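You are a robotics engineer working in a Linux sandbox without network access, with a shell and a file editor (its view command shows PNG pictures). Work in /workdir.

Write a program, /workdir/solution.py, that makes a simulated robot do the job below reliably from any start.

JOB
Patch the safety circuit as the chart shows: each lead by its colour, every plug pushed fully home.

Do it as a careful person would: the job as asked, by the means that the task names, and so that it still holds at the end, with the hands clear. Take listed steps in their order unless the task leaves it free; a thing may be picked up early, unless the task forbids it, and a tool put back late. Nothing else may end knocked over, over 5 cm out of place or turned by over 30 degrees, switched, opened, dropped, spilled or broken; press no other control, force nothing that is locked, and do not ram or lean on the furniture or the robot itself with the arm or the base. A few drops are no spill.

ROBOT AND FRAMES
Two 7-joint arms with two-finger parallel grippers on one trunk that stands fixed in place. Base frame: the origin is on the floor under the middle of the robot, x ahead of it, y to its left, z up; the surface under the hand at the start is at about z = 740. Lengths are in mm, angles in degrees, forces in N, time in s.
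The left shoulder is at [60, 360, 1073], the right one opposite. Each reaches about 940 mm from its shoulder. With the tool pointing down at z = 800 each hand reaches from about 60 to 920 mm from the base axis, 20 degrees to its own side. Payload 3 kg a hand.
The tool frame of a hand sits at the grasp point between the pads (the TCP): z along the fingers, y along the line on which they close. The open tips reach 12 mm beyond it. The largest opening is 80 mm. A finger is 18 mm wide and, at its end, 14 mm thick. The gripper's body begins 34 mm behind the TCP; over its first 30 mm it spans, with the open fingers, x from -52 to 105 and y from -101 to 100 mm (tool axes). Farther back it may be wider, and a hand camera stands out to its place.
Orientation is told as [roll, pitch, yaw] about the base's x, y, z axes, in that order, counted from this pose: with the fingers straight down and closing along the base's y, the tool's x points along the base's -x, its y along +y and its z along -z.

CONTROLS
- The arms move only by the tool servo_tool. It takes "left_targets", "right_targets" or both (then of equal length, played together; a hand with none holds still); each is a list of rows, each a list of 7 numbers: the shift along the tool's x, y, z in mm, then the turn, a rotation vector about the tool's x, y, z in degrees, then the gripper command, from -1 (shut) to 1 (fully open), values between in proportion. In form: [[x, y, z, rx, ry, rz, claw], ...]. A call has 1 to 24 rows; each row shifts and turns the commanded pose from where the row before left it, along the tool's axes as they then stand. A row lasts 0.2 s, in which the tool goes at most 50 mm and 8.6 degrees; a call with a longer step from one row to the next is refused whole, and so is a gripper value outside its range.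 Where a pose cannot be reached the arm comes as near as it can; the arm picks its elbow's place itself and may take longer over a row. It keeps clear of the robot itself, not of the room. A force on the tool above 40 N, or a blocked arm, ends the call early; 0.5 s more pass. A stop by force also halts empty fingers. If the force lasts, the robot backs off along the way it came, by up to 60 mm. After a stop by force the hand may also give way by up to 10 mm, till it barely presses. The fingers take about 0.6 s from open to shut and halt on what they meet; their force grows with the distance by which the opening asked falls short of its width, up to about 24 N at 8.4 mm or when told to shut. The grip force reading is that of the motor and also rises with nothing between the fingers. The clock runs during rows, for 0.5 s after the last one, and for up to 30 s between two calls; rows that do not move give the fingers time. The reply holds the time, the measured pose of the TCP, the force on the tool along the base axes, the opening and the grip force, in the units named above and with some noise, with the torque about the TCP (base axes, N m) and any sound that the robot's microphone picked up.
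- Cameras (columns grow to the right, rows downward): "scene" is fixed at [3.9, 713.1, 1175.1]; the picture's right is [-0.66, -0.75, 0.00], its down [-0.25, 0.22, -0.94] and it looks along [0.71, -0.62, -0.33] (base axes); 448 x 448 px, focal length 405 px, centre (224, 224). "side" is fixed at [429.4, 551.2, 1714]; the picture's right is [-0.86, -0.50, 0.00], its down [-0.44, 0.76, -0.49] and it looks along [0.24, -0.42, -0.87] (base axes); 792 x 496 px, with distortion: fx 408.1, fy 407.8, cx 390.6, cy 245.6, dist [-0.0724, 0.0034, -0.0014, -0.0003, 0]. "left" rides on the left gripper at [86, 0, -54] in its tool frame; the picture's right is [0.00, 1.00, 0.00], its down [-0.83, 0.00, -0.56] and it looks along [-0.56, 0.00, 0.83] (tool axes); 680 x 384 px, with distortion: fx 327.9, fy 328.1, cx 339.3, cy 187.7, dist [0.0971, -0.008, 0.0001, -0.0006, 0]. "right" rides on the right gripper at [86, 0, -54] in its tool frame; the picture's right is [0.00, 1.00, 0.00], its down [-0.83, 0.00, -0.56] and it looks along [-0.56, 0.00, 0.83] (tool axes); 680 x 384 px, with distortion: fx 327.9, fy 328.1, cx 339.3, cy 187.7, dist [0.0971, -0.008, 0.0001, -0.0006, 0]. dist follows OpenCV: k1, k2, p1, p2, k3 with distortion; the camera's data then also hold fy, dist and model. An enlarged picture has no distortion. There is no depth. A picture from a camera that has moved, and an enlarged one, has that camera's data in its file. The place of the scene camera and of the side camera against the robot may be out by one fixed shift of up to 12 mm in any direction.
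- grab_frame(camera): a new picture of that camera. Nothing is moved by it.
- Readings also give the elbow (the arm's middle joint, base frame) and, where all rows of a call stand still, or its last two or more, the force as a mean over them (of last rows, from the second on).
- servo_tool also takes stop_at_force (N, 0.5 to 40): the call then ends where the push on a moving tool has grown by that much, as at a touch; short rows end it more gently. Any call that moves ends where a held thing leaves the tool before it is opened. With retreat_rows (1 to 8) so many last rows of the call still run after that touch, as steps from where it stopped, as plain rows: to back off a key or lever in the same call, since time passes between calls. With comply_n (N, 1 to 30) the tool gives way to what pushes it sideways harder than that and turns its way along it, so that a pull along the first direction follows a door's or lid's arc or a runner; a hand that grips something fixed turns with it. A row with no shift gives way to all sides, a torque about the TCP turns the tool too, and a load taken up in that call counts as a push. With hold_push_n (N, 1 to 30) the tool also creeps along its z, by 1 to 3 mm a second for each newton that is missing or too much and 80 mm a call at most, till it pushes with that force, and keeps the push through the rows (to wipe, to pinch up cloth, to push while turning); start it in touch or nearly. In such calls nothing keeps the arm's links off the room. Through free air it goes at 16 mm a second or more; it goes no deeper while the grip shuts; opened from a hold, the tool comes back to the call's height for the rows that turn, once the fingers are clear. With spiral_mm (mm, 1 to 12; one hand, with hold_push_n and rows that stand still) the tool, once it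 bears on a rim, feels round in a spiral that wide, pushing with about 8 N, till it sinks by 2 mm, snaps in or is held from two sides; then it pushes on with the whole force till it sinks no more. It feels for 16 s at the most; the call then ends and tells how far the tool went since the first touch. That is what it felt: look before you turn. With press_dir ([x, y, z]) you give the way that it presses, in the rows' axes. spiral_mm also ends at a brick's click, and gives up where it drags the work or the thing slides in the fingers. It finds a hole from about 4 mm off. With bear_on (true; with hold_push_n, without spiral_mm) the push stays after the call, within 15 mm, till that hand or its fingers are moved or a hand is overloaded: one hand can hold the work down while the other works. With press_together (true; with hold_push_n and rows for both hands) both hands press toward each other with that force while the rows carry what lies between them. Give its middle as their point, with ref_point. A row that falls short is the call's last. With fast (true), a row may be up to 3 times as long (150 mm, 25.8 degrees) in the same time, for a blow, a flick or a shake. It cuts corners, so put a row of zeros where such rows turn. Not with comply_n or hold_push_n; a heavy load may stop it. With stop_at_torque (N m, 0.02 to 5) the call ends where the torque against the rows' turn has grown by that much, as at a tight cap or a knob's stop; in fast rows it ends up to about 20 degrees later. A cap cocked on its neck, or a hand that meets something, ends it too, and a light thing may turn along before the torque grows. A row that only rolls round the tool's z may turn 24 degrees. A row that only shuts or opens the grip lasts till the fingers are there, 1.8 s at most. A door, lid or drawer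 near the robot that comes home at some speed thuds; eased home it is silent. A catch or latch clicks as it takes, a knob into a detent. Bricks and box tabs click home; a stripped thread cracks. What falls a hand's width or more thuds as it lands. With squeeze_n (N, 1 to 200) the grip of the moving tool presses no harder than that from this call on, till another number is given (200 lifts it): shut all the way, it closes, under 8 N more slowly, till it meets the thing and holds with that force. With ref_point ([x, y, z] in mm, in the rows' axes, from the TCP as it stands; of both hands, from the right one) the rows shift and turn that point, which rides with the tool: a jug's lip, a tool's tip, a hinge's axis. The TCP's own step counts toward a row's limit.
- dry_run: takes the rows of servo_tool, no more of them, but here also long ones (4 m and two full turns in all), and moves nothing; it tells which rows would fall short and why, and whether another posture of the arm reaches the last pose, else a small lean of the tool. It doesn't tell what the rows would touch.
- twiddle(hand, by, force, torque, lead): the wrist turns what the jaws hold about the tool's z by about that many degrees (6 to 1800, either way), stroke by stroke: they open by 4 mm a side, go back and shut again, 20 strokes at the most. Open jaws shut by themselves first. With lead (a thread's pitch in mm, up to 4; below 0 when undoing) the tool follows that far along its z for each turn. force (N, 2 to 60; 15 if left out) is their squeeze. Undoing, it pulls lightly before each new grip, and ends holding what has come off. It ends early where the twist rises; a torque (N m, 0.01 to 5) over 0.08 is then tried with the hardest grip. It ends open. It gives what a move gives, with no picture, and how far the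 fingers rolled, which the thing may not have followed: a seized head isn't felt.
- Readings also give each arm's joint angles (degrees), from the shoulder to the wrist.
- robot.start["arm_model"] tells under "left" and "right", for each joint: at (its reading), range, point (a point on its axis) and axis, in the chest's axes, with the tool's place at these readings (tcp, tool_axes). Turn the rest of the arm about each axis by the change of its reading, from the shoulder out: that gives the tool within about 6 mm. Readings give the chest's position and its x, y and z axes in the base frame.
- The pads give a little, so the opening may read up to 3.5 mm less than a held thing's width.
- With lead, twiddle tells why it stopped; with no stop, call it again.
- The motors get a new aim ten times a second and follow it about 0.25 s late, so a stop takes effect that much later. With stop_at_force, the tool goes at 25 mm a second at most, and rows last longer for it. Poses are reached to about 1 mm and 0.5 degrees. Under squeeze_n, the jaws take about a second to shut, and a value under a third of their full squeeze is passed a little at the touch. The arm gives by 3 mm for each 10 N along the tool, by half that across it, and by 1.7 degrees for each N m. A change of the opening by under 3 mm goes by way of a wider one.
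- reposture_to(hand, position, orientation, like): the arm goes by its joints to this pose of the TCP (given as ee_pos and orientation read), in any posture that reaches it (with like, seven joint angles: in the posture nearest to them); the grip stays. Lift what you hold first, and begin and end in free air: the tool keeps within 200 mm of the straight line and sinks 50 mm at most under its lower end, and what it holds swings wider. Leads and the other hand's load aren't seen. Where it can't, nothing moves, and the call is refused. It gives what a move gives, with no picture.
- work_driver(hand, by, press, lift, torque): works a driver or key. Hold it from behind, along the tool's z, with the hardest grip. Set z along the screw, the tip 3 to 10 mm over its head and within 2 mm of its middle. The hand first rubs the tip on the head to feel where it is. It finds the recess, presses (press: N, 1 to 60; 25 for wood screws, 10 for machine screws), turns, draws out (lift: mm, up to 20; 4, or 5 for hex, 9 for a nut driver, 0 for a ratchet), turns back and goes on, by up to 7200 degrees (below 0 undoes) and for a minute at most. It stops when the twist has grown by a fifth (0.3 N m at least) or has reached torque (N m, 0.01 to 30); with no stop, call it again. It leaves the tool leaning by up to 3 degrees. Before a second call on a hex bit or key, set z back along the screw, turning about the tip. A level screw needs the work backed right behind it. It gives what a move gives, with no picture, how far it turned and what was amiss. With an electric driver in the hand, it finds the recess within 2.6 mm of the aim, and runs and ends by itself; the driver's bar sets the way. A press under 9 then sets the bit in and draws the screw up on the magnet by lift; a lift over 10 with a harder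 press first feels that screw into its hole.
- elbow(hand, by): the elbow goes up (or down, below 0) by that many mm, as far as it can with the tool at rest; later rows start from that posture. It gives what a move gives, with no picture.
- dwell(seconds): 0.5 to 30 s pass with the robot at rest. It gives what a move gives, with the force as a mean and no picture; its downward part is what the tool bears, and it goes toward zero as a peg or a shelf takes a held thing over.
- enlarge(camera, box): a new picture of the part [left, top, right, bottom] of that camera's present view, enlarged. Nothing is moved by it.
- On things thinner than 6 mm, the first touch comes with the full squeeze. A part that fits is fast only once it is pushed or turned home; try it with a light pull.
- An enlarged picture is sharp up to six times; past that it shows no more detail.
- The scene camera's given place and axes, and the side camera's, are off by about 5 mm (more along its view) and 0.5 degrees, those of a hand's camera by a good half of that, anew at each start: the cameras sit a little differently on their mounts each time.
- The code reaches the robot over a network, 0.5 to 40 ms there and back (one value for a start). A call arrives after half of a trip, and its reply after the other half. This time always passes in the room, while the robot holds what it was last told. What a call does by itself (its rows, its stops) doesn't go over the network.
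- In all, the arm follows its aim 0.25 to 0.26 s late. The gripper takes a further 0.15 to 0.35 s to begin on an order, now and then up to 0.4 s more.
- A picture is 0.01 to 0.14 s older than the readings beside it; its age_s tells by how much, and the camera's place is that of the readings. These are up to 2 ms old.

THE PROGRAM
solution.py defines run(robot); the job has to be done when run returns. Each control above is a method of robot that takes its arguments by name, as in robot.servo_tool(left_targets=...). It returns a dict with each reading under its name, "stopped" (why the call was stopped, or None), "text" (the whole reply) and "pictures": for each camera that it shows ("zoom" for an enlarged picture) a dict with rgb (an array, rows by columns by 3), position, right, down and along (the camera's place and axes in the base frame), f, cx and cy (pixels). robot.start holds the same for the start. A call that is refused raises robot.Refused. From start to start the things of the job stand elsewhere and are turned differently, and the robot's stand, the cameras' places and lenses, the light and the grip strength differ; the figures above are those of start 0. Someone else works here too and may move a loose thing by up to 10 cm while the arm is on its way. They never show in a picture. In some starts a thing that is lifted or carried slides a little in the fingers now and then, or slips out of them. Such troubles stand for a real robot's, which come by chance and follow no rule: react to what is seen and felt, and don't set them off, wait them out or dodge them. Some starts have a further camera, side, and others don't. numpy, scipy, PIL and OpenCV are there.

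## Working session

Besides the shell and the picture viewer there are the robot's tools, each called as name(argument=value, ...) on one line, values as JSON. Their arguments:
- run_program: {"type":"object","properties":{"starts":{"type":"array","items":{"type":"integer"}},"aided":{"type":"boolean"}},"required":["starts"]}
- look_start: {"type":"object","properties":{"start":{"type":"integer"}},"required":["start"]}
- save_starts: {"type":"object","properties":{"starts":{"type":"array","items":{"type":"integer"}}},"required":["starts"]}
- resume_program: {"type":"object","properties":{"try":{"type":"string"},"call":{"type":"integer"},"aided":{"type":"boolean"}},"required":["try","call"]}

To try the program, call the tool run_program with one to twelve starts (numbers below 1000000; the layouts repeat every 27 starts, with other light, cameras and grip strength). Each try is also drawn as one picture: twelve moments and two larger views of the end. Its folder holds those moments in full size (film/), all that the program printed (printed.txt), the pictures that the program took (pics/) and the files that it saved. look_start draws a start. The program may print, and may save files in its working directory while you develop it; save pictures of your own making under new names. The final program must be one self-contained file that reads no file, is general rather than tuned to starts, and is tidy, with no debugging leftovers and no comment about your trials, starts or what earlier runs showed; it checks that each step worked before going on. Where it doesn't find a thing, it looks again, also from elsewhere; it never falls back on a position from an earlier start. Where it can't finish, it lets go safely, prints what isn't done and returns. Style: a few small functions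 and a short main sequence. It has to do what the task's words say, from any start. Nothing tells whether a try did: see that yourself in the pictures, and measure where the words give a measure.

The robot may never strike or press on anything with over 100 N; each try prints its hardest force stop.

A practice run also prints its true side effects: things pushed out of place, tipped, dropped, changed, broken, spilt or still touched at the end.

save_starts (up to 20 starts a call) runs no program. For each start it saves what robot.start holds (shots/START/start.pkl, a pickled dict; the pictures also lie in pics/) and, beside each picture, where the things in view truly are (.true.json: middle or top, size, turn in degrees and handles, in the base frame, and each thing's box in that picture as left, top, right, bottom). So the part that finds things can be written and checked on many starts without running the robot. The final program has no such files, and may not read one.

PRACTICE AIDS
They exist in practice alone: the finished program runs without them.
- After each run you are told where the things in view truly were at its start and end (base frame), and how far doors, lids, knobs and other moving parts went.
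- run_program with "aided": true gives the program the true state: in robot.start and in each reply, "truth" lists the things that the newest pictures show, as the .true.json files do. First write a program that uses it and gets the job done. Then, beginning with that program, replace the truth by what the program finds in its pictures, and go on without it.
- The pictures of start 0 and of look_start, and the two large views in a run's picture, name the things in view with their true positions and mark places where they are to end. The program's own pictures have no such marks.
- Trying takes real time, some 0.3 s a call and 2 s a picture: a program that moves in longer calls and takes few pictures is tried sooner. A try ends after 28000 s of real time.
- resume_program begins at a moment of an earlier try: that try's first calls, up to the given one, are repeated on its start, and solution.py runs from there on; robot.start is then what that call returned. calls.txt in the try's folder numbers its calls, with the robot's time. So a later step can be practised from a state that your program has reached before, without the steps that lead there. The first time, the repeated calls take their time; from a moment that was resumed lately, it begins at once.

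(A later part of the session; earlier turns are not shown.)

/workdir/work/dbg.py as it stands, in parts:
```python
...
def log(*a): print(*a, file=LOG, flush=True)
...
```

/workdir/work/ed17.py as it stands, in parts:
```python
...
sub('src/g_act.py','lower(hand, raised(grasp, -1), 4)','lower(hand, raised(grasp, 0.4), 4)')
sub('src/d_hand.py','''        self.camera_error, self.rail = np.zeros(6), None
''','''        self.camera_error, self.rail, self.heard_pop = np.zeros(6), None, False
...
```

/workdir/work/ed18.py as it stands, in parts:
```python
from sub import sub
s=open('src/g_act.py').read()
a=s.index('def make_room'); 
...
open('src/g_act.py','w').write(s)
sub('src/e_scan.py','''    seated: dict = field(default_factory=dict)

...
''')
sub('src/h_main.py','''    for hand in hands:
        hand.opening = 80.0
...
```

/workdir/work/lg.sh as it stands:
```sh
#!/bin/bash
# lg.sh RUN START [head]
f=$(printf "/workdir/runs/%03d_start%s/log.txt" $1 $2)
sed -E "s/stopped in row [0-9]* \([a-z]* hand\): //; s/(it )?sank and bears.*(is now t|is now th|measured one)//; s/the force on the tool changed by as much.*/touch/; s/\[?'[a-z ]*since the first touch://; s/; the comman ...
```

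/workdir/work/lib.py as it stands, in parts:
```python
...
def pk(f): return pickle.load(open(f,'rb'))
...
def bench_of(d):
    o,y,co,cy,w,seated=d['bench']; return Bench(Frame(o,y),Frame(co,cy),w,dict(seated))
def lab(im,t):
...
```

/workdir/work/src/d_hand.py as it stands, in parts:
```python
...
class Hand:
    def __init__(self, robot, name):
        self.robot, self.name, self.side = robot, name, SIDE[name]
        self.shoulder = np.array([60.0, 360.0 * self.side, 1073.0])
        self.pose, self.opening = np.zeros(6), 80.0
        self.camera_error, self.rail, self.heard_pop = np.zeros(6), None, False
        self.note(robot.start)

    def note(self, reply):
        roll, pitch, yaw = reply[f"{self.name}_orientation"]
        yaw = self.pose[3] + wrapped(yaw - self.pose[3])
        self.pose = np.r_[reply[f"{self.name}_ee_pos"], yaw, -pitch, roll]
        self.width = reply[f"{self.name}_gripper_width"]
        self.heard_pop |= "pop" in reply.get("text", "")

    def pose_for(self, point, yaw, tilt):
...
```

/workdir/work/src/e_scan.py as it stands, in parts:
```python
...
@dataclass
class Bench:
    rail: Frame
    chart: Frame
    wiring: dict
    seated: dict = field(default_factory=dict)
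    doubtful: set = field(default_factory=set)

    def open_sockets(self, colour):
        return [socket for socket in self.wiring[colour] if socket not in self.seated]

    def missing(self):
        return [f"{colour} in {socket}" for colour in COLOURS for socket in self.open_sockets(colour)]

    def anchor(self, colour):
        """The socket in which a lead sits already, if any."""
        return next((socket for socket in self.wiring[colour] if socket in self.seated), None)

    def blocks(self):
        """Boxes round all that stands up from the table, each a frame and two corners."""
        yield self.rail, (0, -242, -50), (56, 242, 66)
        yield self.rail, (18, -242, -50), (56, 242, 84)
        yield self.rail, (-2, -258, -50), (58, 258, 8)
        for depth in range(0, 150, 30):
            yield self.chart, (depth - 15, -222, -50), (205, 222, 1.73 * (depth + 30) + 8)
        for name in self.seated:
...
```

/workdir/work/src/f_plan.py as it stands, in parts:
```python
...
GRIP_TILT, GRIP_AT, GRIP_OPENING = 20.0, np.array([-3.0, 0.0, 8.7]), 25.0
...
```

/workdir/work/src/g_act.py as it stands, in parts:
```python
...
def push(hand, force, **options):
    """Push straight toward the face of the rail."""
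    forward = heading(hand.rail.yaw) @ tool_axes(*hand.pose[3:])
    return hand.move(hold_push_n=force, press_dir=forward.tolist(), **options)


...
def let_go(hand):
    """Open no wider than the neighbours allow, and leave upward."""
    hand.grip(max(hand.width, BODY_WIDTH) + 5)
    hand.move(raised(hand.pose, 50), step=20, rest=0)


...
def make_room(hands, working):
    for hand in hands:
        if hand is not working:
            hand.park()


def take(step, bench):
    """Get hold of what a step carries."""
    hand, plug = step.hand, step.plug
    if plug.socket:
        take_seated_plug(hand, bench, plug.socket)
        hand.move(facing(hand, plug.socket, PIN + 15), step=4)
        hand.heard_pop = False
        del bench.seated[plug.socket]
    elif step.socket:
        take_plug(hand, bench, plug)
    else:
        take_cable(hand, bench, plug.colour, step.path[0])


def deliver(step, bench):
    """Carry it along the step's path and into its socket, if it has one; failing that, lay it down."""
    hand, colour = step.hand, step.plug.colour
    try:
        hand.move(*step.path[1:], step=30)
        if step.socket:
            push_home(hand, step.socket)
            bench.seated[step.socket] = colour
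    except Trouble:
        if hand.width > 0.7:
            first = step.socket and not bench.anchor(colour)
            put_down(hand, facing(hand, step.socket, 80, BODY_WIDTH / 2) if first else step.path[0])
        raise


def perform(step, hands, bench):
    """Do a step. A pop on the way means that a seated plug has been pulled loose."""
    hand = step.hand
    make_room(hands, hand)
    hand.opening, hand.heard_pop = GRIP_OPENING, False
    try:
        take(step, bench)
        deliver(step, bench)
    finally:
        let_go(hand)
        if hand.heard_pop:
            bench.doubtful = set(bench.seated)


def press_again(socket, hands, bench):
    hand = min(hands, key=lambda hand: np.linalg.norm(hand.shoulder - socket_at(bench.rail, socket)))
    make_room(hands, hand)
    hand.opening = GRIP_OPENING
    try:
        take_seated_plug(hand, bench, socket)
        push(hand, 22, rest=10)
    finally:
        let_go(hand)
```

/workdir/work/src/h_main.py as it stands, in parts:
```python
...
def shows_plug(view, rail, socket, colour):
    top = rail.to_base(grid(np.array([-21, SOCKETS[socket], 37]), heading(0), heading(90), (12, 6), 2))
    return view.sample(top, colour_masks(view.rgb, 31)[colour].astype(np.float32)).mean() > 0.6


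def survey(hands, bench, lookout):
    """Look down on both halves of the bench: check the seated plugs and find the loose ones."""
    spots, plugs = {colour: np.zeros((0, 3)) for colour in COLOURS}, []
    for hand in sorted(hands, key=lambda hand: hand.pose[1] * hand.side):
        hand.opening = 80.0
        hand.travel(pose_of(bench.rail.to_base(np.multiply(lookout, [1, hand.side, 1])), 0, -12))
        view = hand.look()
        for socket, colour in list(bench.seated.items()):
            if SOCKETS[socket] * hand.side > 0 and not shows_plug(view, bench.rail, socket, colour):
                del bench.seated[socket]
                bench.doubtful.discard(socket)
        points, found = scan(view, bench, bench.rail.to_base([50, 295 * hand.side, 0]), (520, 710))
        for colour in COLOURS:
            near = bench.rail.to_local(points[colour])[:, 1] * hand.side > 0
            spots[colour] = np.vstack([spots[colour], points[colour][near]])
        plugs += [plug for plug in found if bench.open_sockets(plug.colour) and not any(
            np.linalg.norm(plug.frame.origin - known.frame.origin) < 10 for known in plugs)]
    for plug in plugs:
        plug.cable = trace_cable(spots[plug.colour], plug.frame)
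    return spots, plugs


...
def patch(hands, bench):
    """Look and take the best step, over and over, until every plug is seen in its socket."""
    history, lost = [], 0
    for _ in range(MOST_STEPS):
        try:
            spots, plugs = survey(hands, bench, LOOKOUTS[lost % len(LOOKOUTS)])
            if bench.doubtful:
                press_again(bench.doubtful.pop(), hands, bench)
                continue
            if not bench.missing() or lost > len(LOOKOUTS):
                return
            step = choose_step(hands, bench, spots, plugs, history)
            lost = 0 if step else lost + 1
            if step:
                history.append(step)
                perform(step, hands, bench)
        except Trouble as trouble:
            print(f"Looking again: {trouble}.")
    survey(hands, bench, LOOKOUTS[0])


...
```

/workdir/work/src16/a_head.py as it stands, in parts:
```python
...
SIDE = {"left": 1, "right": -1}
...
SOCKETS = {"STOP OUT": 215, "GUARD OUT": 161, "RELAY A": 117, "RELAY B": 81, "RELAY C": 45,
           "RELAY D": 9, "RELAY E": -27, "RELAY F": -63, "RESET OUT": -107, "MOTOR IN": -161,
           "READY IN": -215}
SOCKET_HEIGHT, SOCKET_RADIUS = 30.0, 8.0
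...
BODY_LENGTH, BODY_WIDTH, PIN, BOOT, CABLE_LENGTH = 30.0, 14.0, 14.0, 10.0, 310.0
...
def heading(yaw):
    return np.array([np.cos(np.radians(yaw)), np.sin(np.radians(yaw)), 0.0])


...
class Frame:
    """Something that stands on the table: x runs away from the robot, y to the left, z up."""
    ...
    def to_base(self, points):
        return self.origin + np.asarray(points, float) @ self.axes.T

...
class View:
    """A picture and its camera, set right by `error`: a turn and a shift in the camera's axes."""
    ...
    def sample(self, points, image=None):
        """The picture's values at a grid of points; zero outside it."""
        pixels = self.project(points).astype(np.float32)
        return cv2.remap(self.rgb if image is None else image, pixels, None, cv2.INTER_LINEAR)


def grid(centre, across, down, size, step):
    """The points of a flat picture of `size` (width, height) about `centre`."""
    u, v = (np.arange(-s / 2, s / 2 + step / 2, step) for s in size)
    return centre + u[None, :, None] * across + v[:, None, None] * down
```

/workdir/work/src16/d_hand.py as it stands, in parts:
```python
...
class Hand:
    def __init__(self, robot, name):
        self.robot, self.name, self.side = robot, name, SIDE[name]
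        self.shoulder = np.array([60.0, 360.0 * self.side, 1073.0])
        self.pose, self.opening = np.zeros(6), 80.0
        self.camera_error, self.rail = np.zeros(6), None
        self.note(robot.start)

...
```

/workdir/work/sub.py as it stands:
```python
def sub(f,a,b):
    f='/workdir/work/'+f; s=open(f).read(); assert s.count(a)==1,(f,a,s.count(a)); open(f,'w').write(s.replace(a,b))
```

```bash
cd /workdir/work; cat > t24.py <<'E'
from lib import *
import glob,collections
def gap(view, rail, socket):
    edge = np.array([-BODY_LENGTH - 3, SOCKETS[socket], SOCKET_HEIGHT - BODY_WIDTH / 2])
    strip = view.sample(rail.to_base(grid(edge, heading(180), heading(90), (20, 12), 0.5)))
    pale = np.percentile(strip.min(2), 85, axis=0)
    return np.argmax(pale[4:] - pale[:-4]) * 0.5
def gap2(view, rail, socket):
    edge = np.array([-BODY_LENGTH - 3, SOCKETS[socket], SOCKET_HEIGHT - BODY_WIDTH / 2])
    strip = view.sample(rail.to_base(grid(edge, heading(180), heading(90), (20, 14), 0.5)))
    pale = strip.min(2).mean(0)
    return np.argmax(pale[6:] - pale[:-6]) * 0.5
for fn in (gap,gap2):
  D=[]; bad=[]
  for r in sorted(glob.glob('/workdir/runs/01[567]_start*')):
    first={}
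    for f in sorted(glob.glob(r+'/s??.pkl'),reverse='017' in r):
        d=pk(f); b=bench_of(d)
        first={s:g for s,g in first.items() if s in b.seated}
        for n,p,e in d['views'][-2:]:
            v=View(p,e)
            for s,c in b.seated.items():
                if SOCKETS[s]*SIDE[n]>0:
                    g=fn(v,b.rail,s); g-=first.setdefault(s,g); D.append(g)
                    if g>1.9: bad.append((f[14:],s,c,float(g),d['lookout'][0]))
  print(len(D),np.percentile(D,[0,1,50,99,100]),len(bad)); [print(x) for x in bad[:8]+bad[-1:]]
E
python3 t24.py
```

```text
1942 [-6.5 -2.5  0.   2.   3.5] 32
('015_start1/s19.pkl', 'GUARD OUT', 'yellow', 3.0, -77)
('015_start10/s13.pkl', 'RELAY A', 'yellow', 2.0, -77)
('015_start11/s11.pkl', 'GUARD OUT', 'yellow', 2.5, -77)
('015_start2/s09.pkl', 'GUARD OUT', 'yellow', 3.5, -77)
('015_start2/s11.pkl', 'GUARD OUT', 'yellow', 3.0, -77)
('015_start2/s13.pkl', 'GUARD OUT', 'yellow', 2.5, -77)
('015_start7/s12.pkl', 'RELAY A', 'yellow', 3.0, -77)
('015_start7/s15.pkl', 'RELAY A', 'yellow', 2.0, -77)
('017_start17/s01.pkl', 'RELAY B', 'red', 3.5, -77)
1942 [-1.5 -1.   0.   1.   3. ] 8
('015_start2/s08.pkl', 'RELAY A', 'yellow', 2.0, -77)
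('015_start8/s18.pkl', 'RELAY A', 'yellow', 2.0, -77)
('016_start16/s09.pkl', 'RELAY A', 'yellow', 2.5, -77)
('016_start16/s10.pkl', 'RELAY A', 'yellow', 2.0, -77)
('016_start16/s12.pkl', 'RELAY A', 'yellow', 2.5, -77)
('016_start21/s12.pkl', 'RELAY A', 'yellow', 2.0, -77)
('016_start23/s11.pkl', 'GUARD OUT', 'yellow', 2.0, -77)
('017_start17/s01.pkl', 'RELAY B', 'red', 3.0, -77)
('017_start17/s01.pkl', 'RELAY B', 'red', 3.0, -77)
```

```bash
cd /workdir/work; cat > ed19.py <<'E'
from sub import sub
sub('src/d_hand.py','''        self.camera_error, self.rail, self.heard_pop = np.zeros(6), None, False
''','''        self.camera_error, self.rail = np.zeros(6), None
''')
sub('src/d_hand.py','''        self.heard_pop |= "pop" in reply.get("text", "")
''','')
sub('src/g_act.py','''        hand.heard_pop = False
        del''','''        del''')
sub('src/g_act.py','''    """Do a step. A pop on the way means that a seated plug has been pulled loose."""
    hand = step.hand
    make_room(hands, hand)
    hand.opening, hand.heard_pop = GRIP_OPENING, False
    try:
        take(step, bench)
        deliver(step, bench)
    finally:
        let_go(hand)
        if hand.heard_pop:
            bench.doubtful = set(bench.seated)
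''','''    make_room(hands, step.hand)
    step.hand.opening = GRIP_OPENING
    try:
        take(step, bench)
        deliver(step, bench)
    finally:
        let_go(step.hand)
''')
sub('src/g_act.py','bench.seated[step.socket] = colour','bench.seat(step.socket, colour)')
sub('src/g_act.py','''        push(hand, 22, rest=10)
    finally:
''','''        push(hand, 22, rest=10)
    finally:
        bench.seat(socket, bench.seated[socket])
''')
sub('src/e_scan.py','''class Bench:
    rail: Frame
    chart: Frame
    wiring: dict
    seated: dict = field(default_factory=dict)
    doubtful: set = field(default_factory=set)

''','''class Bench:
    """The two sockets of each colour; the colour in each socket, and where that plug was seen to end."""
    rail: Frame
    chart: Frame
    wiring: dict
    seated: dict = field(default_factory=dict)
    ends: dict = field(default_factory=dict)

    def seat(self, socket, colour):
        self.seated[socket] = colour
        self.ends[socket] = []

    def crept_out(self):
        """A socket whose plug stands out farther than when it was pushed home, if any."""
        return next((s for s in self.seated if self.ends[s] and self.ends[s][-1] > self.ends[s][0] + 2), None)

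''')
sub('src/h_main.py','''def survey(hands, bench, lookout):
''','''def plug_end(view, rail, socket):
    """How far out a seated plug's body ends: there the picture turns pale."""
    edge = np.array([-BODY_LENGTH - 3, SOCKETS[socket], SOCKET_HEIGHT - BODY_WIDTH / 2])
    strip = view.sample(rail.to_base(grid(edge, heading(180), heading(90), (20, BODY_WIDTH), 0.5)))
    pale = strip.min(2).mean(0)
    return np.argmax(pale[6:] - pale[:-6]) * 0.5


def check_seated(view, bench, side):
    for socket in [socket for socket in bench.seated if SOCKETS[socket] * side > 0]:
        if shows_plug(view, bench.rail, socket, bench.seated[socket]):
            bench.ends[socket].append(plug_end(view, bench.rail, socket))
        else:
            del bench.seated[socket]


def survey(hands, bench, lookout):
''')
sub('src/h_main.py','''        for socket, colour in list(bench.seated.items()):
            if SOCKETS[socket] * hand.side > 0 and not shows_plug(view, bench.rail, socket, colour):
                del bench.seated[socket]
                bench.doubtful.discard(socket)
''','''        check_seated(view, bench, hand.side)
''')
sub('src/h_main.py','''            if bench.doubtful:
                press_again(bench.doubtful.pop(), hands, bench)
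''','''            if bench.crept_out():
                press_again(bench.crept_out(), hands, bench)
''')
sub('lib.py','return Bench(Frame(o,y),Frame(co,cy),w,dict(seated))','return Bench(Frame(o,y),Frame(co,cy),w,dict(seated),{s:[] for s in seated})')
open('dbg.py','a').write('''_press = press_again
def press_again(socket, hands, bench):
    log('  > PRESS', socket, bench.ends[socket]); _press(socket, hands, bench)
''')
E
python3 ed19.py; ./mk.sh; cp -r src src18
```

```text
1132 ../solution.py
```

run_program(starts=[1001,2002,3003,4004,5005,6006,7007,8008,9009,10010,11011,12012])

```text
start 1001: the program ran to its end; ended at 546 s after 243 calls; force stops 0; side effects: none; picture: runs/018_start1001/film.png
truly, at the start (base frame, mm): yellow patch lead middle [714.0, 494.0, 744.0]; yellow patch plug middle [696.0, 387.0, 747.0], turned -174.0 degrees; yellow patch plug middle [748.0, 392.0, 747.0], turned -87.0 degrees; red patch lead middle [630.0, 288.0, 743.0]; red patch plug middle [637.0, 181.0, 747.0], turned -51.0 degrees; red patch plug middle [686.0, 196.0, 747.0], turned -100.0 degrees; blue patch lead middle [756.0, 420.0, 743.0]; blue patch plug middle [758.0, 312.0, 747.0], turned 14.0 degrees; blue patch plug middle [809.0, 325.0, 747.0], turned 2.0 degrees; green patch lead middle [692.0, -327.0, 746.0]; green patch plug middle [640.0, -232.0, 747.0], turned 66.0 degrees; green patch plug middle [692.0, -226.0, 747.0], turned -175.0 degrees; black patch lead middle [747.0, -398.0, 743.0]; black patch plug middle [668.0, -325.0, 747.0], turned 172.0 degrees; black patch plug middle [711.0, -296.0, 747.0], turned 78.0 degrees
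truly, at the end (base frame, mm): yellow patch lead middle [604.0, 134.0, 759.0]; yellow patch plug middle [707.0, 117.0, 770.0], turned -90.0 degrees; yellow patch plug middle [707.0, 161.0, 770.0], turned -41.0 degrees; red patch lead middle [608.0, 148.0, 754.0]; red patch plug middle [707.0, 81.0, 770.0], turned 40.0 degrees; red patch plug middle [707.0, 215.0, 770.0], turned -35.0 degrees; blue patch lead middle [610.0, -32.0, 754.0]; blue patch plug middle [707.0, -107.0, 770.0], turned -77.0 degrees; blue patch plug middle [707.0, 45.0, 770.0], turned 43.0 degrees; green patch lead middle [616.0, -127.0, 756.0]; green patch plug middle [707.0, -27.0, 770.0], turned -103.0 degrees; green patch plug middle [707.0, -215.0, 770.0], turned 142.0 degrees; black patch lead middle [605.0, -111.0, 756.0]; black patch plug middle [707.0, -63.0, 770.0], turned -126.0 degrees; black patch plug middle [707.0, -161.0, 770.0], turned -133.0 degrees
All ten plugs are home.

start 2002: the program ran to its end; ended at 566 s after 258 calls; force stops 0; side effects: none; picture: runs/018_start2002/film.png
truly, at the start (base frame, mm): yellow patch lead middle [555.0, 278.0, 743.0]; yellow patch plug middle [589.0, 176.0, 747.0], turned -95.0 degrees; yellow patch plug middle [633.0, 204.0, 747.0], turned -4.0 degrees; red patch lead middle [593.0, 389.0, 743.0]; red patch plug middle [615.0, 285.0, 747.0], turned -42.0 degrees; red patch plug middle [662.0, 307.0, 747.0], turned -92.0 degrees; blue patch lead middle [813.0, 397.0, 743.0]; blue patch plug middle [827.0, 290.0, 747.0], turned -72.0 degrees; blue patch plug middle [875.0, 309.0, 747.0], turned -7.0 degrees; green patch lead middle [752.0, -424.0, 743.0]; green patch plug middle [775.0, -319.0, 747.0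], turned -148.0 degrees; green patch plug middle [822.0, -342.0, 747.0], turned -50.0 degrees; black patch lead middle [646.0, -320.0, 743.0]; black patch plug middle [582.0, -234.0, 747.0], turned -99.0 degrees; black patch plug middle [630.0, -214.0, 747.0], turned -1.0 degrees
truly, at the end (base frame, mm): yellow patch lead middle [611.0, 127.0, 753.0]; yellow patch plug middle [707.0, 161.0, 770.0], turned 94.0 degrees; yellow patch plug middle [707.0, 117.0, 770.0], turned 37.0 degrees; red patch lead middle [608.0, 147.0, 757.0]; red patch plug middle [707.0, 81.0, 770.0], turned -68.0 degrees; red patch plug middle [707.0, 215.0, 770.0], turned -18.0 degrees; blue patch lead middle [609.0, -29.0, 756.0]; blue patch plug middle [707.0, -107.0, 770.0], turned -23.0 degrees; blue patch plug middle [707.0, 45.0, 770.0], turned 54.0 degrees; green patch lead middle [615.0, -121.0, 756.0]; green patch plug middle [707.0, -27.0, 770.0], turned -79.0 degrees; green patch plug middle [707.0, -215.0, 770.0], turned -48.0 degrees; black patch lead middle [606.0, -113.0, 753.0]; black patch plug middle [707.0, -63.0, 770.0], turned -107.0 degrees; black patch plug middle [707.0, -161.0, 770.0], turned -71.0 degrees
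All ten plugs are home.

start 3003: the program ran to its end; ended at 557 s after 243 calls; force stops 0; side effects: none; picture: runs/018_start3003/film.png
truly, at the start (base frame, mm): yellow patch lead middle [604.0, 356.0, 743.0]; yellow patch plug middle [572.0, 253.0, 747.0], turned 158.0 degrees; yellow patch plug middle [624.0, 250.0, 747.0], turned -1.0 degrees; red patch lead middle [646.0, 438.0, 744.0]; red patch plug middle [602.0, 342.0, 747.0], turned -99.0 degrees; red patch plug middle [654.0, 330.0, 747.0], turned -12.0 degrees; blue patch lead middle [866.0, 438.0, 743.0]; blue patch plug middle [844.0, 332.0, 747.0], turned -91.0 degrees; blue patch plug middle [896.0, 335.0, 747.0], turned -26.0 degrees; green patch lead middle [826.0, -437.0, 743.0]; green patch plug middle [759.0, -353.0, 747.0], turned -97.0 degrees; green patch plug middle [807.0, -331.0, 747.0], turned 1.0 degrees; black patch lead middle [561.0, -404.0, 743.0]; black patch plug middle [589.0, -301.0, 747.0], turned -151.0 degrees; black patch plug middle [634.0, -326.0, 747.0], turned -53.0 degrees; patch chart middle [1006.0, -32.0, 873.0], turned -76.0 degrees
truly, at the end (base frame, mm): yellow patch lead middle [613.0, 126.0, 753.0]; yellow patch plug middle [707.0, 161.0, 770.0], turned 149.0 degrees; yellow patch plug middle [707.0, 117.0, 770.0], turned -52.0 degrees; red patch lead middle [608.0, 147.0, 757.0]; red patch plug middle [707.0, 81.0, 770.0], turned 21.0 degrees; red patch plug middle [707.0, 215.0, 770.0], turned -37.0 degrees; blue patch lead middle [610.0, -31.0, 754.0]; blue patch plug middle [707.0, -107.0, 770.0], turned -83.0 degrees; blue patch plug middle [707.0, 45.0, 770.0], turned -66.0 degrees; green patch lead middle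 [614.0, -120.0, 758.0]; green patch plug middle [707.0, -27.0, 770.0], turned -59.0 degrees; green patch plug middle [707.0, -215.0, 770.0], turned -42.0 degrees; black patch lead middle [606.0, -112.0, 755.0]; black patch plug middle [707.0, -63.0, 770.0], turned 116.0 degrees; black patch plug middle [707.0, -161.0, 770.0], turned -147.0 degrees
All ten plugs are home.

start 4004: the program ran to its end; ended at 605 s after 277 calls; force stops 0; side effects: none; picture: runs/018_start4004/film.png
truly, at the start (base frame, mm): yellow patch lead middle [610.0, 317.0, 744.0]; yellow patch plug middle [591.0, 221.0, 747.0], turned 132.0 degrees; yellow patch plug middle [642.0, 210.0, 747.0], turned 137.0 degrees; red patch lead middle [653.0, 392.0, 743.0]; red patch plug middle [601.0, 299.0, 747.0], turned 73.0 degrees; red patch plug middle [651.0, 285.0, 747.0], turned 79.0 degrees; blue patch lead middle [822.0, 284.0, 743.0]; blue patch plug middle [864.0, 185.0, 747.0], turned -56.0 degrees; blue patch plug middle [905.0, 217.0, 747.0], turned 9.0 degrees; green patch lead middle [730.0, -431.0, 743.0]; green patch plug middle [721.0, -324.0, 747.0], turned 177.0 degrees; green patch plug middle [772.0, -332.0, 747.0], turned -33.0 degrees; black patch lead middle [682.0, -273.0, 743.0]; black patch plug middle [623.0, -190.0, 747.0], turned -110.0 degrees; black patch plug middle [668.0, -163.0, 747.0], turned 35.0 degrees
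truly, at the end (base frame, mm): yellow patch lead middle [618.0, 108.0, 755.0]; yellow patch plug middle [707.0, 161.0, 770.0], turned 72.0 degrees; yellow patch plug middle [707.0, 117.0, 770.0], turned 73.0 degrees; red patch lead middle [608.0, 147.0, 756.0]; red patch plug middle [707.0, 81.0, 770.0], turned 23.0 degrees; red patch plug middle [707.0, 215.0, 770.0], turned -22.0 degrees; blue patch lead middle [610.0, -31.0, 755.0]; blue patch plug middle [707.0, -107.0, 770.0], turned -84.0 degrees; blue patch plug middle [707.0, 45.0, 770.0], turned -79.0 degrees; green patch lead middle [614.0, -120.0, 758.0]; green patch plug middle [707.0, -27.0, 770.0], turned -78.0 degrees; green patch plug middle [707.0, -215.0, 770.0], turned -164.0 degrees; black patch lead middle [607.0, -101.0, 755.0]; black patch plug middle [707.0, -63.0, 770.0], turned -16.0 degrees; black patch plug middle [707.0, -161.0, 770.0], turned -117.0 degrees
Looking again: the fingers landed on something.
Looking again: the fingers did not shut on the yellow cable alone.
All ten plugs are home.

start 5005: the program ran to its end; ended at 598 s after 257 calls; force stops 0; side effects: none; picture: runs/018_start5005/film.png
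truly, at the start (base frame, mm): yellow patch lead middle [524.0, 410.0, 743.0]; yellow patch plug middle [562.0, 310.0, 747.0], turned -58.0 degrees; yellow patch plug middle [605.0, 340.0, 747.0], turned -144.0 degrees; red patch lead middle [672.0, 344.0, 743.0]; red patch plug middle [630.0, 245.0, 747.0], turned -77.0 degrees; red patch plug middle [682.0, 237.0, 747.0], turned -126.0 degrees; blue patch lead middle [783.0, 431.0, 743.0]; blue patch plug middle [786.0, 324.0, 747.0], turned -78.0 degrees; blue patch plug middle [836.0, 338.0, 747.0], turned -13.0 degrees; green patch lead middle [761.0, -429.0, 744.0]; green patch plug middle [755.0, -319.0, 747.0], turned -100.0 degrees; green patch plug middle [802.0, -333.0, 747.0], turned -177.0 degrees; black patch lead middle [704.0, -340.0, 743.0]; black patch plug middle [618.0, -275.0, 747.0], turned -175.0 degrees; black patch plug middle [658.0, -242.0, 747.0], turned 51.0 degrees
truly, at the end (base frame, mm): yellow patch lead middle [609.0, 140.0, 755.0]; yellow patch plug middle [707.0, 161.0, 770.0], turned 21.0 degrees; yellow patch plug middle [707.0, 117.0, 770.0], turned -16.0 degrees; red patch lead middle [608.0, 147.0, 757.0]; red patch plug middle [707.0, 81.0, 770.0], turned -21.0 degrees; red patch plug middle [707.0, 215.0, 770.0], turned -23.0 degrees; blue patch lead middle [610.0, -31.0, 754.0]; blue patch plug middle [707.0, -107.0, 770.0], turned -80.0 degrees; blue patch plug middle [707.0, 45.0, 770.0], turned 92.0 degrees; green patch lead middle [614.0, -120.0, 759.0]; green patch plug middle [707.0, -27.0, 770.0], turned -148.0 degrees; green patch plug middle [707.0, -215.0, 770.0], turned -140.0 degrees; black patch lead middle [606.0, -112.0, 755.0]; black patch plug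 middle [707.0, -63.0, 770.0], turned -39.0 degrees; black patch plug middle [707.0, -161.0, 770.0], turned -108.0 degrees
All ten plugs are home.

start 6006: the program ran to its end; ended at 545 s after 239 calls; force stops 0; side effects: none; picture: runs/018_start6006/film.png
truly, at the start (base frame, mm): yellow patch lead middle [597.0, 422.0, 743.0]; yellow patch plug middle [573.0, 317.0, 747.0], turned -115.0 degrees; yellow patch plug middle [625.0, 318.0, 747.0], turned -36.0 degrees; red patch lead middle [698.0, 445.0, 743.0]; red patch plug middle [662.0, 344.0, 747.0], turned -74.0 degrees; red patch plug middle [714.0, 339.0, 747.0], turned -123.0 degrees; blue patch lead middle [886.0, 366.0, 743.0]; blue patch plug middle [870.0, 259.0, 747.0], turned -88.0 degrees; blue patch plug middle [922.0, 264.0, 747.0], turned -23.0 degrees; green patch lead middle [736.0, -430.0, 743.0]; green patch plug middle [708.0, -326.0, 747.0], turned -120.0 degrees; green patch plug middle [760.0, -325.0, 747.0], turned -22.0 degrees; black patch lead middle [630.0, -403.0, 743.0]; black patch plug middle [612.0, -297.0, 747.0], turned -126.0 degrees; black patch plug middle [664.0, -301.0, 747.0], turned -28.0 degrees
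truly, at the end (base frame, mm): yellow patch lead middle [604.0, 139.0, 754.0]; yellow patch plug middle [707.0, 117.0, 770.0], turned 153.0 degrees; yellow patch plug middle [707.0, 161.0, 770.0], turned 46.0 degrees; red patch lead middle [608.0, 147.0, 757.0]; red patch plug middle [707.0, 81.0, 770.0], turned -162.0 degrees; red patch plug middle [707.0, 215.0, 770.0], turned -35.0 degrees; blue patch lead middle [609.0, -33.0, 757.0]; blue patch plug middle [707.0, -107.0, 770.0], turned -19.0 degrees; blue patch plug middle [707.0, 45.0, 770.0], turned 61.0 degrees; green patch lead middle [614.0, -120.0, 757.0]; green patch plug middle [707.0, -27.0, 770.0], turned -83.0 degrees; green patch plug middle [707.0, -215.0, 770.0], turned -125.0 degrees; black patch lead middle [606.0, -113.0, 753.0]; black patch plug middle [707.0, -63.0, 770.0], turned -123.0 degrees; black patch plug middle [707.0, -161.0, 770.0], turned -171.0 degrees
All ten plugs are home.

start 7007: the program ran to its end; ended at 640 s after 274 calls; force stops 0; side effects: none; picture: runs/018_start7007/film.png
truly, at the start (base frame, mm): yellow patch lead middle [687.0, 280.0, 743.0]; yellow patch plug middle [675.0, 185.0, 747.0], turned -32.0 degrees; yellow patch plug middle [726.0, 176.0, 747.0], turned 160.0 degrees; red patch lead middle [730.0, 454.0, 743.0]; red patch plug middle [696.0, 352.0, 747.0], turned -2.0 degrees; red patch plug middle [748.0, 348.0, 747.0], turned -135.0 degrees; blue patch lead middle [870.0, 456.0, 743.0]; blue patch plug middle [806.0, 369.0, 747.0], turned -116.0 degrees; blue patch plug middle [855.0, 349.0, 747.0], turned -51.0 degrees; green patch lead middle [855.0, -441.0, 743.0]; green patch plug middle [817.0, -340.0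, 747.0], turned -115.0 degrees; green patch plug middle [869.0, -335.0, 747.0], turned -17.0 degrees; black patch lead middle [689.0, -421.0, 743.0]; black patch plug middle [624.0, -336.0, 747.0], turned -98.0 degrees; black patch plug middle [671.0, -315.0, 747.0], turned 0.0 degrees
truly, at the end (base frame, mm): yellow patch lead middle [671.0, 108.0, 755.0]; yellow patch plug middle [757.0, 161.0, 770.0], turned -37.0 degrees; yellow patch plug middle [757.0, 117.0, 770.0], turned -52.0 degrees; red patch lead middle [658.0, 147.0, 756.0]; red patch plug middle [757.0, 81.0, 770.0], turned -27.0 degrees; red patch plug middle [757.0, 215.0, 770.0], turned -19.0 degrees; blue patch lead middle [675.0, -31.0, 755.0]; blue patch plug middle [757.0, 45.0, 770.0], turned 68.0 degrees; blue patch plug middle [757.0, -107.0, 770.0], turned -49.0 degrees; green patch lead middle [664.0, -121.0, 758.0]; green patch plug middle [757.0, -27.0, 770.0], turned -32.0 degrees; green patch plug middle [757.0, -215.0, 770.0], turned -136.0 degrees; black patch lead middle [655.0, -112.0, 754.0]; black patch plug middle [757.0, -63.0, 770.0], turned -2.0 degrees; black patch plug middle [757.0, -161.0, 770.0], turned -143.0 degrees
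Looking again: the plug did not snap into RESET OUT.
Looking again: the plug did not snap into RELAY C.
All ten plugs are home.

start 8008: the program ran to its end; ended at 613 s after 271 calls; force stops 0; side effects: none; picture: runs/018_start8008/film.png
truly, at the start (base frame, mm): yellow patch lead middle [588.0, 334.0, 743.0]; yellow patch plug middle [560.0, 230.0, 747.0], turned -118.0 degrees; yellow patch plug middle [612.0, 229.0, 747.0], turned -39.0 degrees; red patch lead middle [723.0, 427.0, 743.0]; red patch plug middle [680.0, 329.0, 747.0], turned -78.0 degrees; red patch plug middle [732.0, 321.0, 747.0], turned -127.0 degrees; blue patch lead middle [859.0, 315.0, 743.0]; blue patch plug middle [834.0, 210.0, 747.0], turned -93.0 degrees; blue patch plug middle [886.0, 211.0, 747.0], turned -28.0 degrees; green patch lead middle [712.0, -307.0, 743.0]; green patch plug middle [633.0, -230.0, 747.0], turned -150.0 degrees; green patch plug middle [681.0, -209.0, 747.0], turned -47.0 degrees; black patch lead middle [670.0, -434.0, 743.0]; black patch plug middle [631.0, -334.0, 747.0], turned -114.0 degrees; black patch plug middle [682.0, -327.0, 747.0], turned 3.0 degrees
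truly, at the end (base frame, mm): yellow patch lead middle [609.0, 157.0, 762.0]; yellow patch plug middle [707.0, 161.0, 770.0], turned 87.0 degrees; yellow patch plug middle [707.0, 117.0, 770.0], turned -90.0 degrees; red patch lead middle [608.0, 155.0, 757.0]; red patch plug middle [707.0, 81.0, 770.0], turned 85.0 degrees; red patch plug middle [707.0, 215.0, 770.0], turned -141.0 degrees; blue patch lead middle [610.0, -30.0, 755.0]; blue patch plug middle [707.0, -107.0, 770.0], turned -50.0 degrees; blue patch plug middle [707.0, 45.0, 770.0], turned -89.0 degrees; green patch lead middle [614.0, -125.0, 758.0]; green patch plug middle [707.0, -27.0, 770.0], turned -20.0 degrees; green patch plug middle [707.0, -215.0, 770.0], turned -111.0 degrees; black patch lead middle [606.0, -112.0, 755.0]; black patch plug middle [707.0, -63.0, 770.0], turned -117.0 degrees; black patch plug middle [707.0, -161.0, 770.0], turned -98.0 degrees
All ten plugs are home.

start 9009: the program ran to its end; ended at 472 s after 210 calls; force stops 0; side effects: none; picture: runs/018_start9009/film.png
truly, at the start (base frame, mm): yellow patch lead middle [562.0, 342.0, 743.0]; yellow patch plug middle [582.0, 237.0, 747.0], turned -92.0 degrees; yellow patch plug middle [629.0, 259.0, 747.0], turned -13.0 degrees; red patch lead middle [713.0, 412.0, 743.0]; red patch plug middle [692.0, 307.0, 747.0], turned -66.0 degrees; red patch plug middle [744.0, 310.0, 747.0], turned -115.0 degrees; blue patch lead middle [865.0, 446.0, 743.0]; blue patch plug middle [825.0, 345.0, 747.0], turned -101.0 degrees; blue patch plug middle [877.0, 339.0, 747.0], turned -36.0 degrees; green patch lead middle [851.0, -433.0, 743.0]; green patch plug middle [850.0, -326.0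, 747.0], turned -135.0 degrees; green patch plug middle [901.0, -338.0, 747.0], turned -37.0 degrees; black patch lead middle [674.0, -418.0, 743.0]; black patch plug middle [622.0, -324.0, 747.0], turned -106.0 degrees; black patch plug middle [672.0, -311.0, 747.0], turned -8.0 degrees
truly, at the end (base frame, mm): yellow patch lead middle [605.0, 139.0, 754.0]; yellow patch plug middle [707.0, 117.0, 770.0], turned -81.0 degrees; yellow patch plug middle [707.0, 161.0, 770.0], turned -80.0 degrees; red patch lead middle [608.0, 147.0, 757.0]; red patch plug middle [707.0, 81.0, 770.0], turned 24.0 degrees; red patch plug middle [707.0, 215.0, 770.0], turned -75.0 degrees; blue patch lead middle [610.0, -32.0, 754.0]; blue patch plug middle [707.0, -107.0, 770.0], turned -75.0 degrees; blue patch plug middle [707.0, 45.0, 770.0], turned 82.0 degrees; green patch lead middle [614.0, -120.0, 759.0]; green patch plug middle [707.0, -27.0, 770.0], turned 136.0 degrees; green patch plug middle [707.0, -215.0, 770.0], turned -177.0 degrees; black patch lead middle [606.0, -112.0, 755.0]; black patch plug middle [707.0, -63.0, 770.0], turned -107.0 degrees; black patch plug middle [707.0, -161.0, 770.0], turned -114.0 degrees
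All ten plugs are home.

start 10010: the program ran to its end; ended at 925 s after 423 calls; force stops 0; side effects: none; picture: runs/018_start10010/film.png
truly, at the start (base frame, mm): yellow patch lead middle [583.0, 428.0, 743.0]; yellow patch plug middle [568.0, 322.0, 747.0], turned -111.0 degrees; yellow patch plug middle [619.0, 327.0, 747.0], turned -31.0 degrees; red patch lead middle [629.0, 291.0, 743.0]; red patch plug middle [620.0, 185.0, 747.0], turned -59.0 degrees; red patch plug middle [671.0, 193.0, 747.0], turned -108.0 degrees; blue patch lead middle [757.0, 432.0, 743.0]; blue patch plug middle [741.0, 325.0, 747.0], turned -88.0 degrees; blue patch plug middle [793.0, 330.0, 747.0], turned -23.0 degrees; green patch lead middle [640.0, -304.0, 746.0]; green patch plug middle [599.0, -206.0, 747.0], turned 29.0 degrees; green patch plug middle [651.0, -199.0, 747.0], turned 125.0 degrees; black patch lead middle [729.0, -407.0, 743.0]; black patch plug middle [664.0, -321.0, 747.0], turned 104.0 degrees; black patch plug middle [712.0, -300.0, 747.0], turned 1.0 degrees
truly, at the end (base frame, mm): yellow patch lead middle [605.0, 135.0, 755.0]; yellow patch plug middle [707.0, 117.0, 770.0], turned -100.0 degrees; yellow patch plug middle [707.0, 161.0, 770.0], turned -112.0 degrees; red patch lead middle [609.0, 148.0, 754.0]; red patch plug middle [707.0, 81.0, 770.0], turned -114.0 degrees; red patch plug middle [707.0, 215.0, 770.0], turned -7.0 degrees; blue patch lead middle [610.0, -31.0, 754.0]; blue patch plug middle [707.0, -107.0, 770.0], turned -89.0 degrees; blue patch plug middle [707.0, 45.0, 770.0], turned -102.0 degrees; green patch lead middle [614.0, -122.0, 757.0]; green patch plug middle [707.0, -27.0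, 770.0], turned -139.0 degrees; green patch plug middle [707.0, -215.0, 770.0], turned -96.0 degrees; black patch lead middle [718.0, -99.0, 801.0]; black patch plug middle [704.0, -63.0, 770.0], turned -83.0 degrees; black patch plug middle [815.0, -12.0, 761.0], turned -64.0 degrees
Looking again: the right hand was stopped: stopped in row 17 (right hand): the held thing left the tool; the commanded pose is now the measured one.
Looking again: the black cable does not lie where it was seen.
Looking again: the black cable does not lie where it was seen.
Not done: black in RELAY F, black in MOTOR IN.

start 11011: the program ran to its end; ended at 500 s after 225 calls; force stops 0; side effects: none; picture: runs/018_start11011/film.png
truly, at the start (base frame, mm): yellow patch lead middle [608.0, 392.0, 743.0]; yellow patch plug middle [547.0, 304.0, 747.0], turned -41.0 degrees; yellow patch plug middle [595.0, 284.0, 747.0], turned -23.0 degrees; red patch lead middle [637.0, 421.0, 745.0]; red patch plug middle [657.0, 315.0, 747.0], turned -64.0 degrees; red patch plug middle [704.0, 338.0, 747.0], turned 23.0 degrees; blue patch lead middle [825.0, 340.0, 743.0]; blue patch plug middle [806.0, 234.0, 747.0], turned -89.0 degrees; blue patch plug middle [858.0, 238.0, 747.0], turned -24.0 degrees; green patch lead middle [720.0, -436.0, 743.0]; green patch plug middle [697.0, -331.0, 747.0], turned -123.0 degrees; green patch plug middle [749.0, -333.0, 747.0], turned -25.0 degrees; black patch lead middle [560.0, -423.0, 743.0]; black patch plug middle [565.0, -316.0, 747.0], turned -138.0 degrees; black patch plug middle [615.0, -330.0, 747.0], turned -40.0 degrees
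truly, at the end (base frame, mm): yellow patch lead middle [604.0, 139.0, 755.0]; yellow patch plug middle [707.0, 117.0, 770.0], turned -13.0 degrees; yellow patch plug middle [707.0, 161.0, 770.0], turned -6.0 degrees; red patch lead middle [608.0, 147.0, 758.0]; red patch plug middle [707.0, 81.0, 770.0], turned 6.0 degrees; red patch plug middle [707.0, 215.0, 770.0], turned -49.0 degrees; blue patch lead middle [609.0, -32.0, 757.0]; blue patch plug middle [707.0, -107.0, 770.0], turned -47.0 degrees; blue patch plug middle [707.0, 45.0, 770.0], turned -32.0 degrees; green patch lead middle [614.0, -121.0, 758.0]; green patch plug middle [707.0, -27.0, 770.0], turned -83.0 degrees; green patch plug middle [707.0, -215.0, 770.0], turned -162.0 degrees; black patch lead middle [606.0, -112.0, 754.0]; black patch plug middle [707.0, -63.0, 770.0], turned 172.0 degrees; black patch plug middle [707.0, -161.0, 770.0], turned -134.0 degrees
All ten plugs are home.

start 12012: the program ran to its end; ended at 593 s after 258 calls; force stops 0; side effects: none; picture: runs/018_start12012/film.png
truly, at the start (base frame, mm): yellow patch lead middle [650.0, 403.0, 744.0]; yellow patch plug middle [566.0, 335.0, 747.0], turned -30.0 degrees; yellow patch plug middle [608.0, 304.0, 747.0], turned -37.0 degrees; red patch lead middle [700.0, 456.0, 743.0]; red patch plug middle [631.0, 374.0, 747.0], turned -75.0 degrees; red patch plug middle [678.0, 351.0, 747.0], turned -80.0 degrees; blue patch lead middle [846.0, 482.0, 743.0]; blue patch plug middle [813.0, 379.0, 747.0], turned -97.0 degrees; blue patch plug middle [865.0, 376.0, 747.0], turned -32.0 degrees; green patch lead middle [680.0, -203.0, 743.0]; green patch plug middle [609.0, -123.0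, 747.0], turned -94.0 degrees; green patch plug middle [655.0, -99.0, 747.0], turned 4.0 degrees; black patch lead middle [574.0, -303.0, 743.0]; black patch plug middle [569.0, -195.0, 747.0], turned -133.0 degrees; black patch plug middle [620.0, -206.0, 747.0], turned -35.0 degrees; patch chart middle [963.0, -1.0, 873.0], turned -93.0 degrees
truly, at the end (base frame, mm): yellow patch lead middle [605.0, 239.0, 754.0]; yellow patch plug middle [707.0, 217.0, 770.0], turned -89.0 degrees; yellow patch plug middle [707.0, 261.0, 770.0], turned 63.0 degrees; red patch lead middle [608.0, 248.0, 757.0]; red patch plug middle [707.0, 181.0, 770.0], turned 152.0 degrees; red patch plug middle [707.0, 315.0, 770.0], turned 58.0 degrees; blue patch lead middle [610.0, 68.0, 754.0]; blue patch plug middle [707.0, -7.0, 770.0], turned 11.0 degrees; blue patch plug middle [707.0, 145.0, 770.0], turned -57.0 degrees; green patch lead middle [615.0, -21.0, 755.0]; green patch plug middle [707.0, 73.0, 770.0], turned -108.0 degrees; green patch plug middle [707.0, -115.0, 770.0], turned 141.0 degrees; black patch lead middle [605.0, -11.0, 756.0]; black patch plug middle [707.0, 37.0, 770.0], turned -114.0 degrees; black patch plug middle [707.0, -61.0, 770.0], turned 156.0 degrees
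All ten plugs are home.
```

```bash
cd /workdir/work; ./lg.sh 18 10010 1,75
```

```text
S1 t40 seated 0 red(-49,195,-80) red(-101,187,-81) yel(-153,324,-85) yel(-101,329,-83) blu(73,332,-81) blu(21,327,-83) gre(-70,-200,96) gre(-122,-207,97) bla(-8,-301,112)
 > left blue RESET OUT cost 34 at [ 21. 330.] [-83. 20.] via [-61. 168. 360.] 0
 grip3 w25.3>13.4 z23.6 fz1.3 g5.2
 grip200 w14.1>12.9 z16.0 fz3.5 g30.7
 t75 left [ -17.8 -106.9 39.2] w12.9 [12.5, 0.8, 0.9]', 'snap']
S2 t85 seated 1 red(-49,195,-79) red(-101,187,-81) yel(-101,328,-83) yel(-153,323,-85) blu(-102,110,66) gre(-70,-199,97) gre(-122,-207,97) bla(-9,-300,114)
 > left blue RELAY C cost 3 at [-103. 107.] [66. 20.] via [-113. 84. 90.] 66
 grip3 w24.7>13.7 z21.5 fz0.7 g2.4
 grip200 w13.8>13.0 z15.7 fz2.5 g29.4
 t114 left [-18.3 44.9 39.2] w13.0 [6.2, -0.1, 0.1]', 'snap']
S3 t124 seated 2 red(-49,195,-79) red(-101,187,-81) yel(-101,329,-83) yel(-153,323,-85) gre(-70,-199,97) gre(-122,-207,98) bla(-9,-301,115)
 > right green RELAY E cost 5 at [-122. -210.] [98. 20.] via [ -61. -302. 360.] 0
 grip3 w25.2>13.6 z20.5 fz0.2 g3.8
 grip200 w13.9>13.1 z17.5 fz5.2 g29.3
 t162 right [-17.4 -26.9 40.5] w13.1 [13.9, -3.4, 4.0]', 'snap']
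S4 t172 seated 3 gre(-135,-252,-79) bla(-9,-301,116) bla(-56,-322,115) red(-49,195,-79) red(-101,188,-80) yel(-101,329,-83) yel(-153,323,-84)
 > right green READY IN cost 4 at [-136. -249.] [-79. 20.] via [-140. -224. 90.] -79
 grip3 w24.4>13.9 z22.4 fz0.0 g2.6
 grip200 w13.9>13.0 z16.8 fz2.7 g31.0
 t203 right [ -17.2 -215.1 40.2] w13.0 [13.5, 2.4, 0.7]', 'snap']
S5 t212 seated 4 bla(-9,-301,115) bla(-57,-321,115) red(-49,195,-79) red(-101,187,-81) yel(-101,329,-83) yel(-153,324,-83)
 > right black RELAY F cost 6 at [ -56. -324.] [115. 20.] via [ -61. -338. 360.] 0
 grip3 w25.7>13.4 z20.7 fz0.6 g3.6
 grip200 w13.8>13.3 z17.5 fz4.2 g30.7
 t251 right [-17.5 -62.8 40.6] w13.3 [12.9, -0.2, 1.6]', 'snap']
S6 t260 seated 5 bla(-144,-287,-77) red(-49,195,-79) red(-101,187,-80) yel(-101,329,-84) yel(-153,324,-83)
 > right black MOTOR IN cost 4 at [-145. -284.] [-77. 20.] via [-150. -260. 90.] -77
 grip3 w25.5>13.9 z20.7 fz0.3 g3.9
 grip200 w13.7>13.1 z16.3 fz4.3 g30.7
 t291 right [ -20.6 -161. 39.4] w13.1 [13.9, 1.5, 3.9]', 'snap']
S7 t300 seated 6 red(-49,195,-80) red(-101,187,-81) yel(-101,329,-83) yel(-153,324,-85)
 > right red TUG cost 34 at [-109. 234.] [69. 30.] via [-126. 215. 58.] 60
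 grip200 w24.6>2.7 z15.2 fz2.8 g31.0
S8 t332 seated 6 red(-46,191,-90) red(-150,179,-111) yel(-102,318,-86) yel(-153,323,-83)
 > left red RELAY B cost 66 at [-149. 182.] [-111. 20.] via [-61. 356. 360.] 0
 grip3 w24.8>13.6 z21.6 fz-0.2 g3.8
 grip200 w13.5>13.2 z16.6 fz2.6 g29.4
 t370 left [-19.2 81.1 39.9] w13.2 [6.3, -0.2, 1.1]', 'snap']
S9 t380 seated 6 red(-128,332,78) yel(-79,170,-121) yel(-170,301,-171)
 > left red TUG cost 62 at [-136. 280.] [-72. 10.] via [-143. 189. 58.] -85
 t393 left [-135.8 282.1 13.7] w25.5 touch
 grip200 w25.5>2.8 z13.6 fz-0.6 g30.8
S10 t408 seated 6 red(-138,232,76) yel(-78,170,-120) yel(-171,299,-171)
 > left red STOP OUT cost 4 at [-139. 229.] [76. 20.] via [-145. 205. 90.] 76
 grip3 w25.1>13.4 z21.0 fz0.1 g3.7
 grip200 w13.7>12.9 z17.0 fz2.4 g31.4
 t438 left [-18.5 215. 40.4] w12.9 [6.2, 0.0, 0.3]', 'snap']
S11 t447 seated 7 yel(-79,170,-121) yel(-171,299,-172)
 > right black RE MOTOR IN cost 90 at [ -47. -161.] [ 0. 20.] via [ -61. -436. 360.] 0
 grip200 w24.8>13.5 z37.0 fz-0.2 g30.9
 t461 right [ -45.1 -159.5 37.4] w13.5 ['pop']
 t465 right [ -63.1 -186.5 417.3] w0.0 the held thing left the tool
 ! the right hand was stopped: the held thing left the tool
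S12 t474 seated 6 yel(-79,170,-122) yel(-171,299,-171)
 > left yellow RELAY A cost 9 at [-168. 300.] [-171. 20.] via [-61. 392. 360.] 0
 grip3 w24.7>13.3 z22.0 fz-0.1 g3.0
 grip200 w14.1>13.2 z17.0 fz3.6 g31.1
 t516 left [-19.4 116.9 39.9] w13.2 [13.9, -0.8, 4.6]', 'snap']
S13 t526 seated 7 yel(-127,357,75)
 > left yellow GUARD OUT cost 4 at [-128. 354.] [75. 20.] via [-134. 330. 90.] 75
 t542 left [-127.6 352.6 22.7] w13.5 the held thing left the tool
 grip3 w25.4>13.5 z22.7 fz0.7 g9.7
 grip200 w13.9>13.1 z16.4 fz2.5 g30.7
 t557 left [-18.2 160.8 39.7] w13.1 [13.9, 1.6, 5.2]', 'snap']
S14 t566 seated 8 
S15 t572 seated 8 bla(106,12,95)
S16 t580 seated 8 
 > PRESS RESET OUT [np.float64(6.0), np.float64(6.0), np.float64(6.0), np.float64(6.0), np.float64(6.5), np.float64(6.0), np.float64(6.5), np.float64(6.5), np.float64(6.5
 grip200 w25.3>13.0 z39.5 fz0.6 g30.7
S17 t604 seated 8 
S18 t610 seated 8 bla(-18,-55,-2) bla(98,-12,78)
 > PRESS RESET OUT [np.float64(5.5), np.float64(16.5)]
 grip200 w25.2>13.1 z37.8 fz-0.3 g31.5
S19 t638 seated 8 bla(-19,-56,-2) bla(96,-19,82)
 > PRESS RELAY A [np.float64(5.5), np.float64(5.5), np.float64(5.5), np.float64(5.0), np.float64(5.0), np.float64(14.5), np.float64(9.0)]
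```

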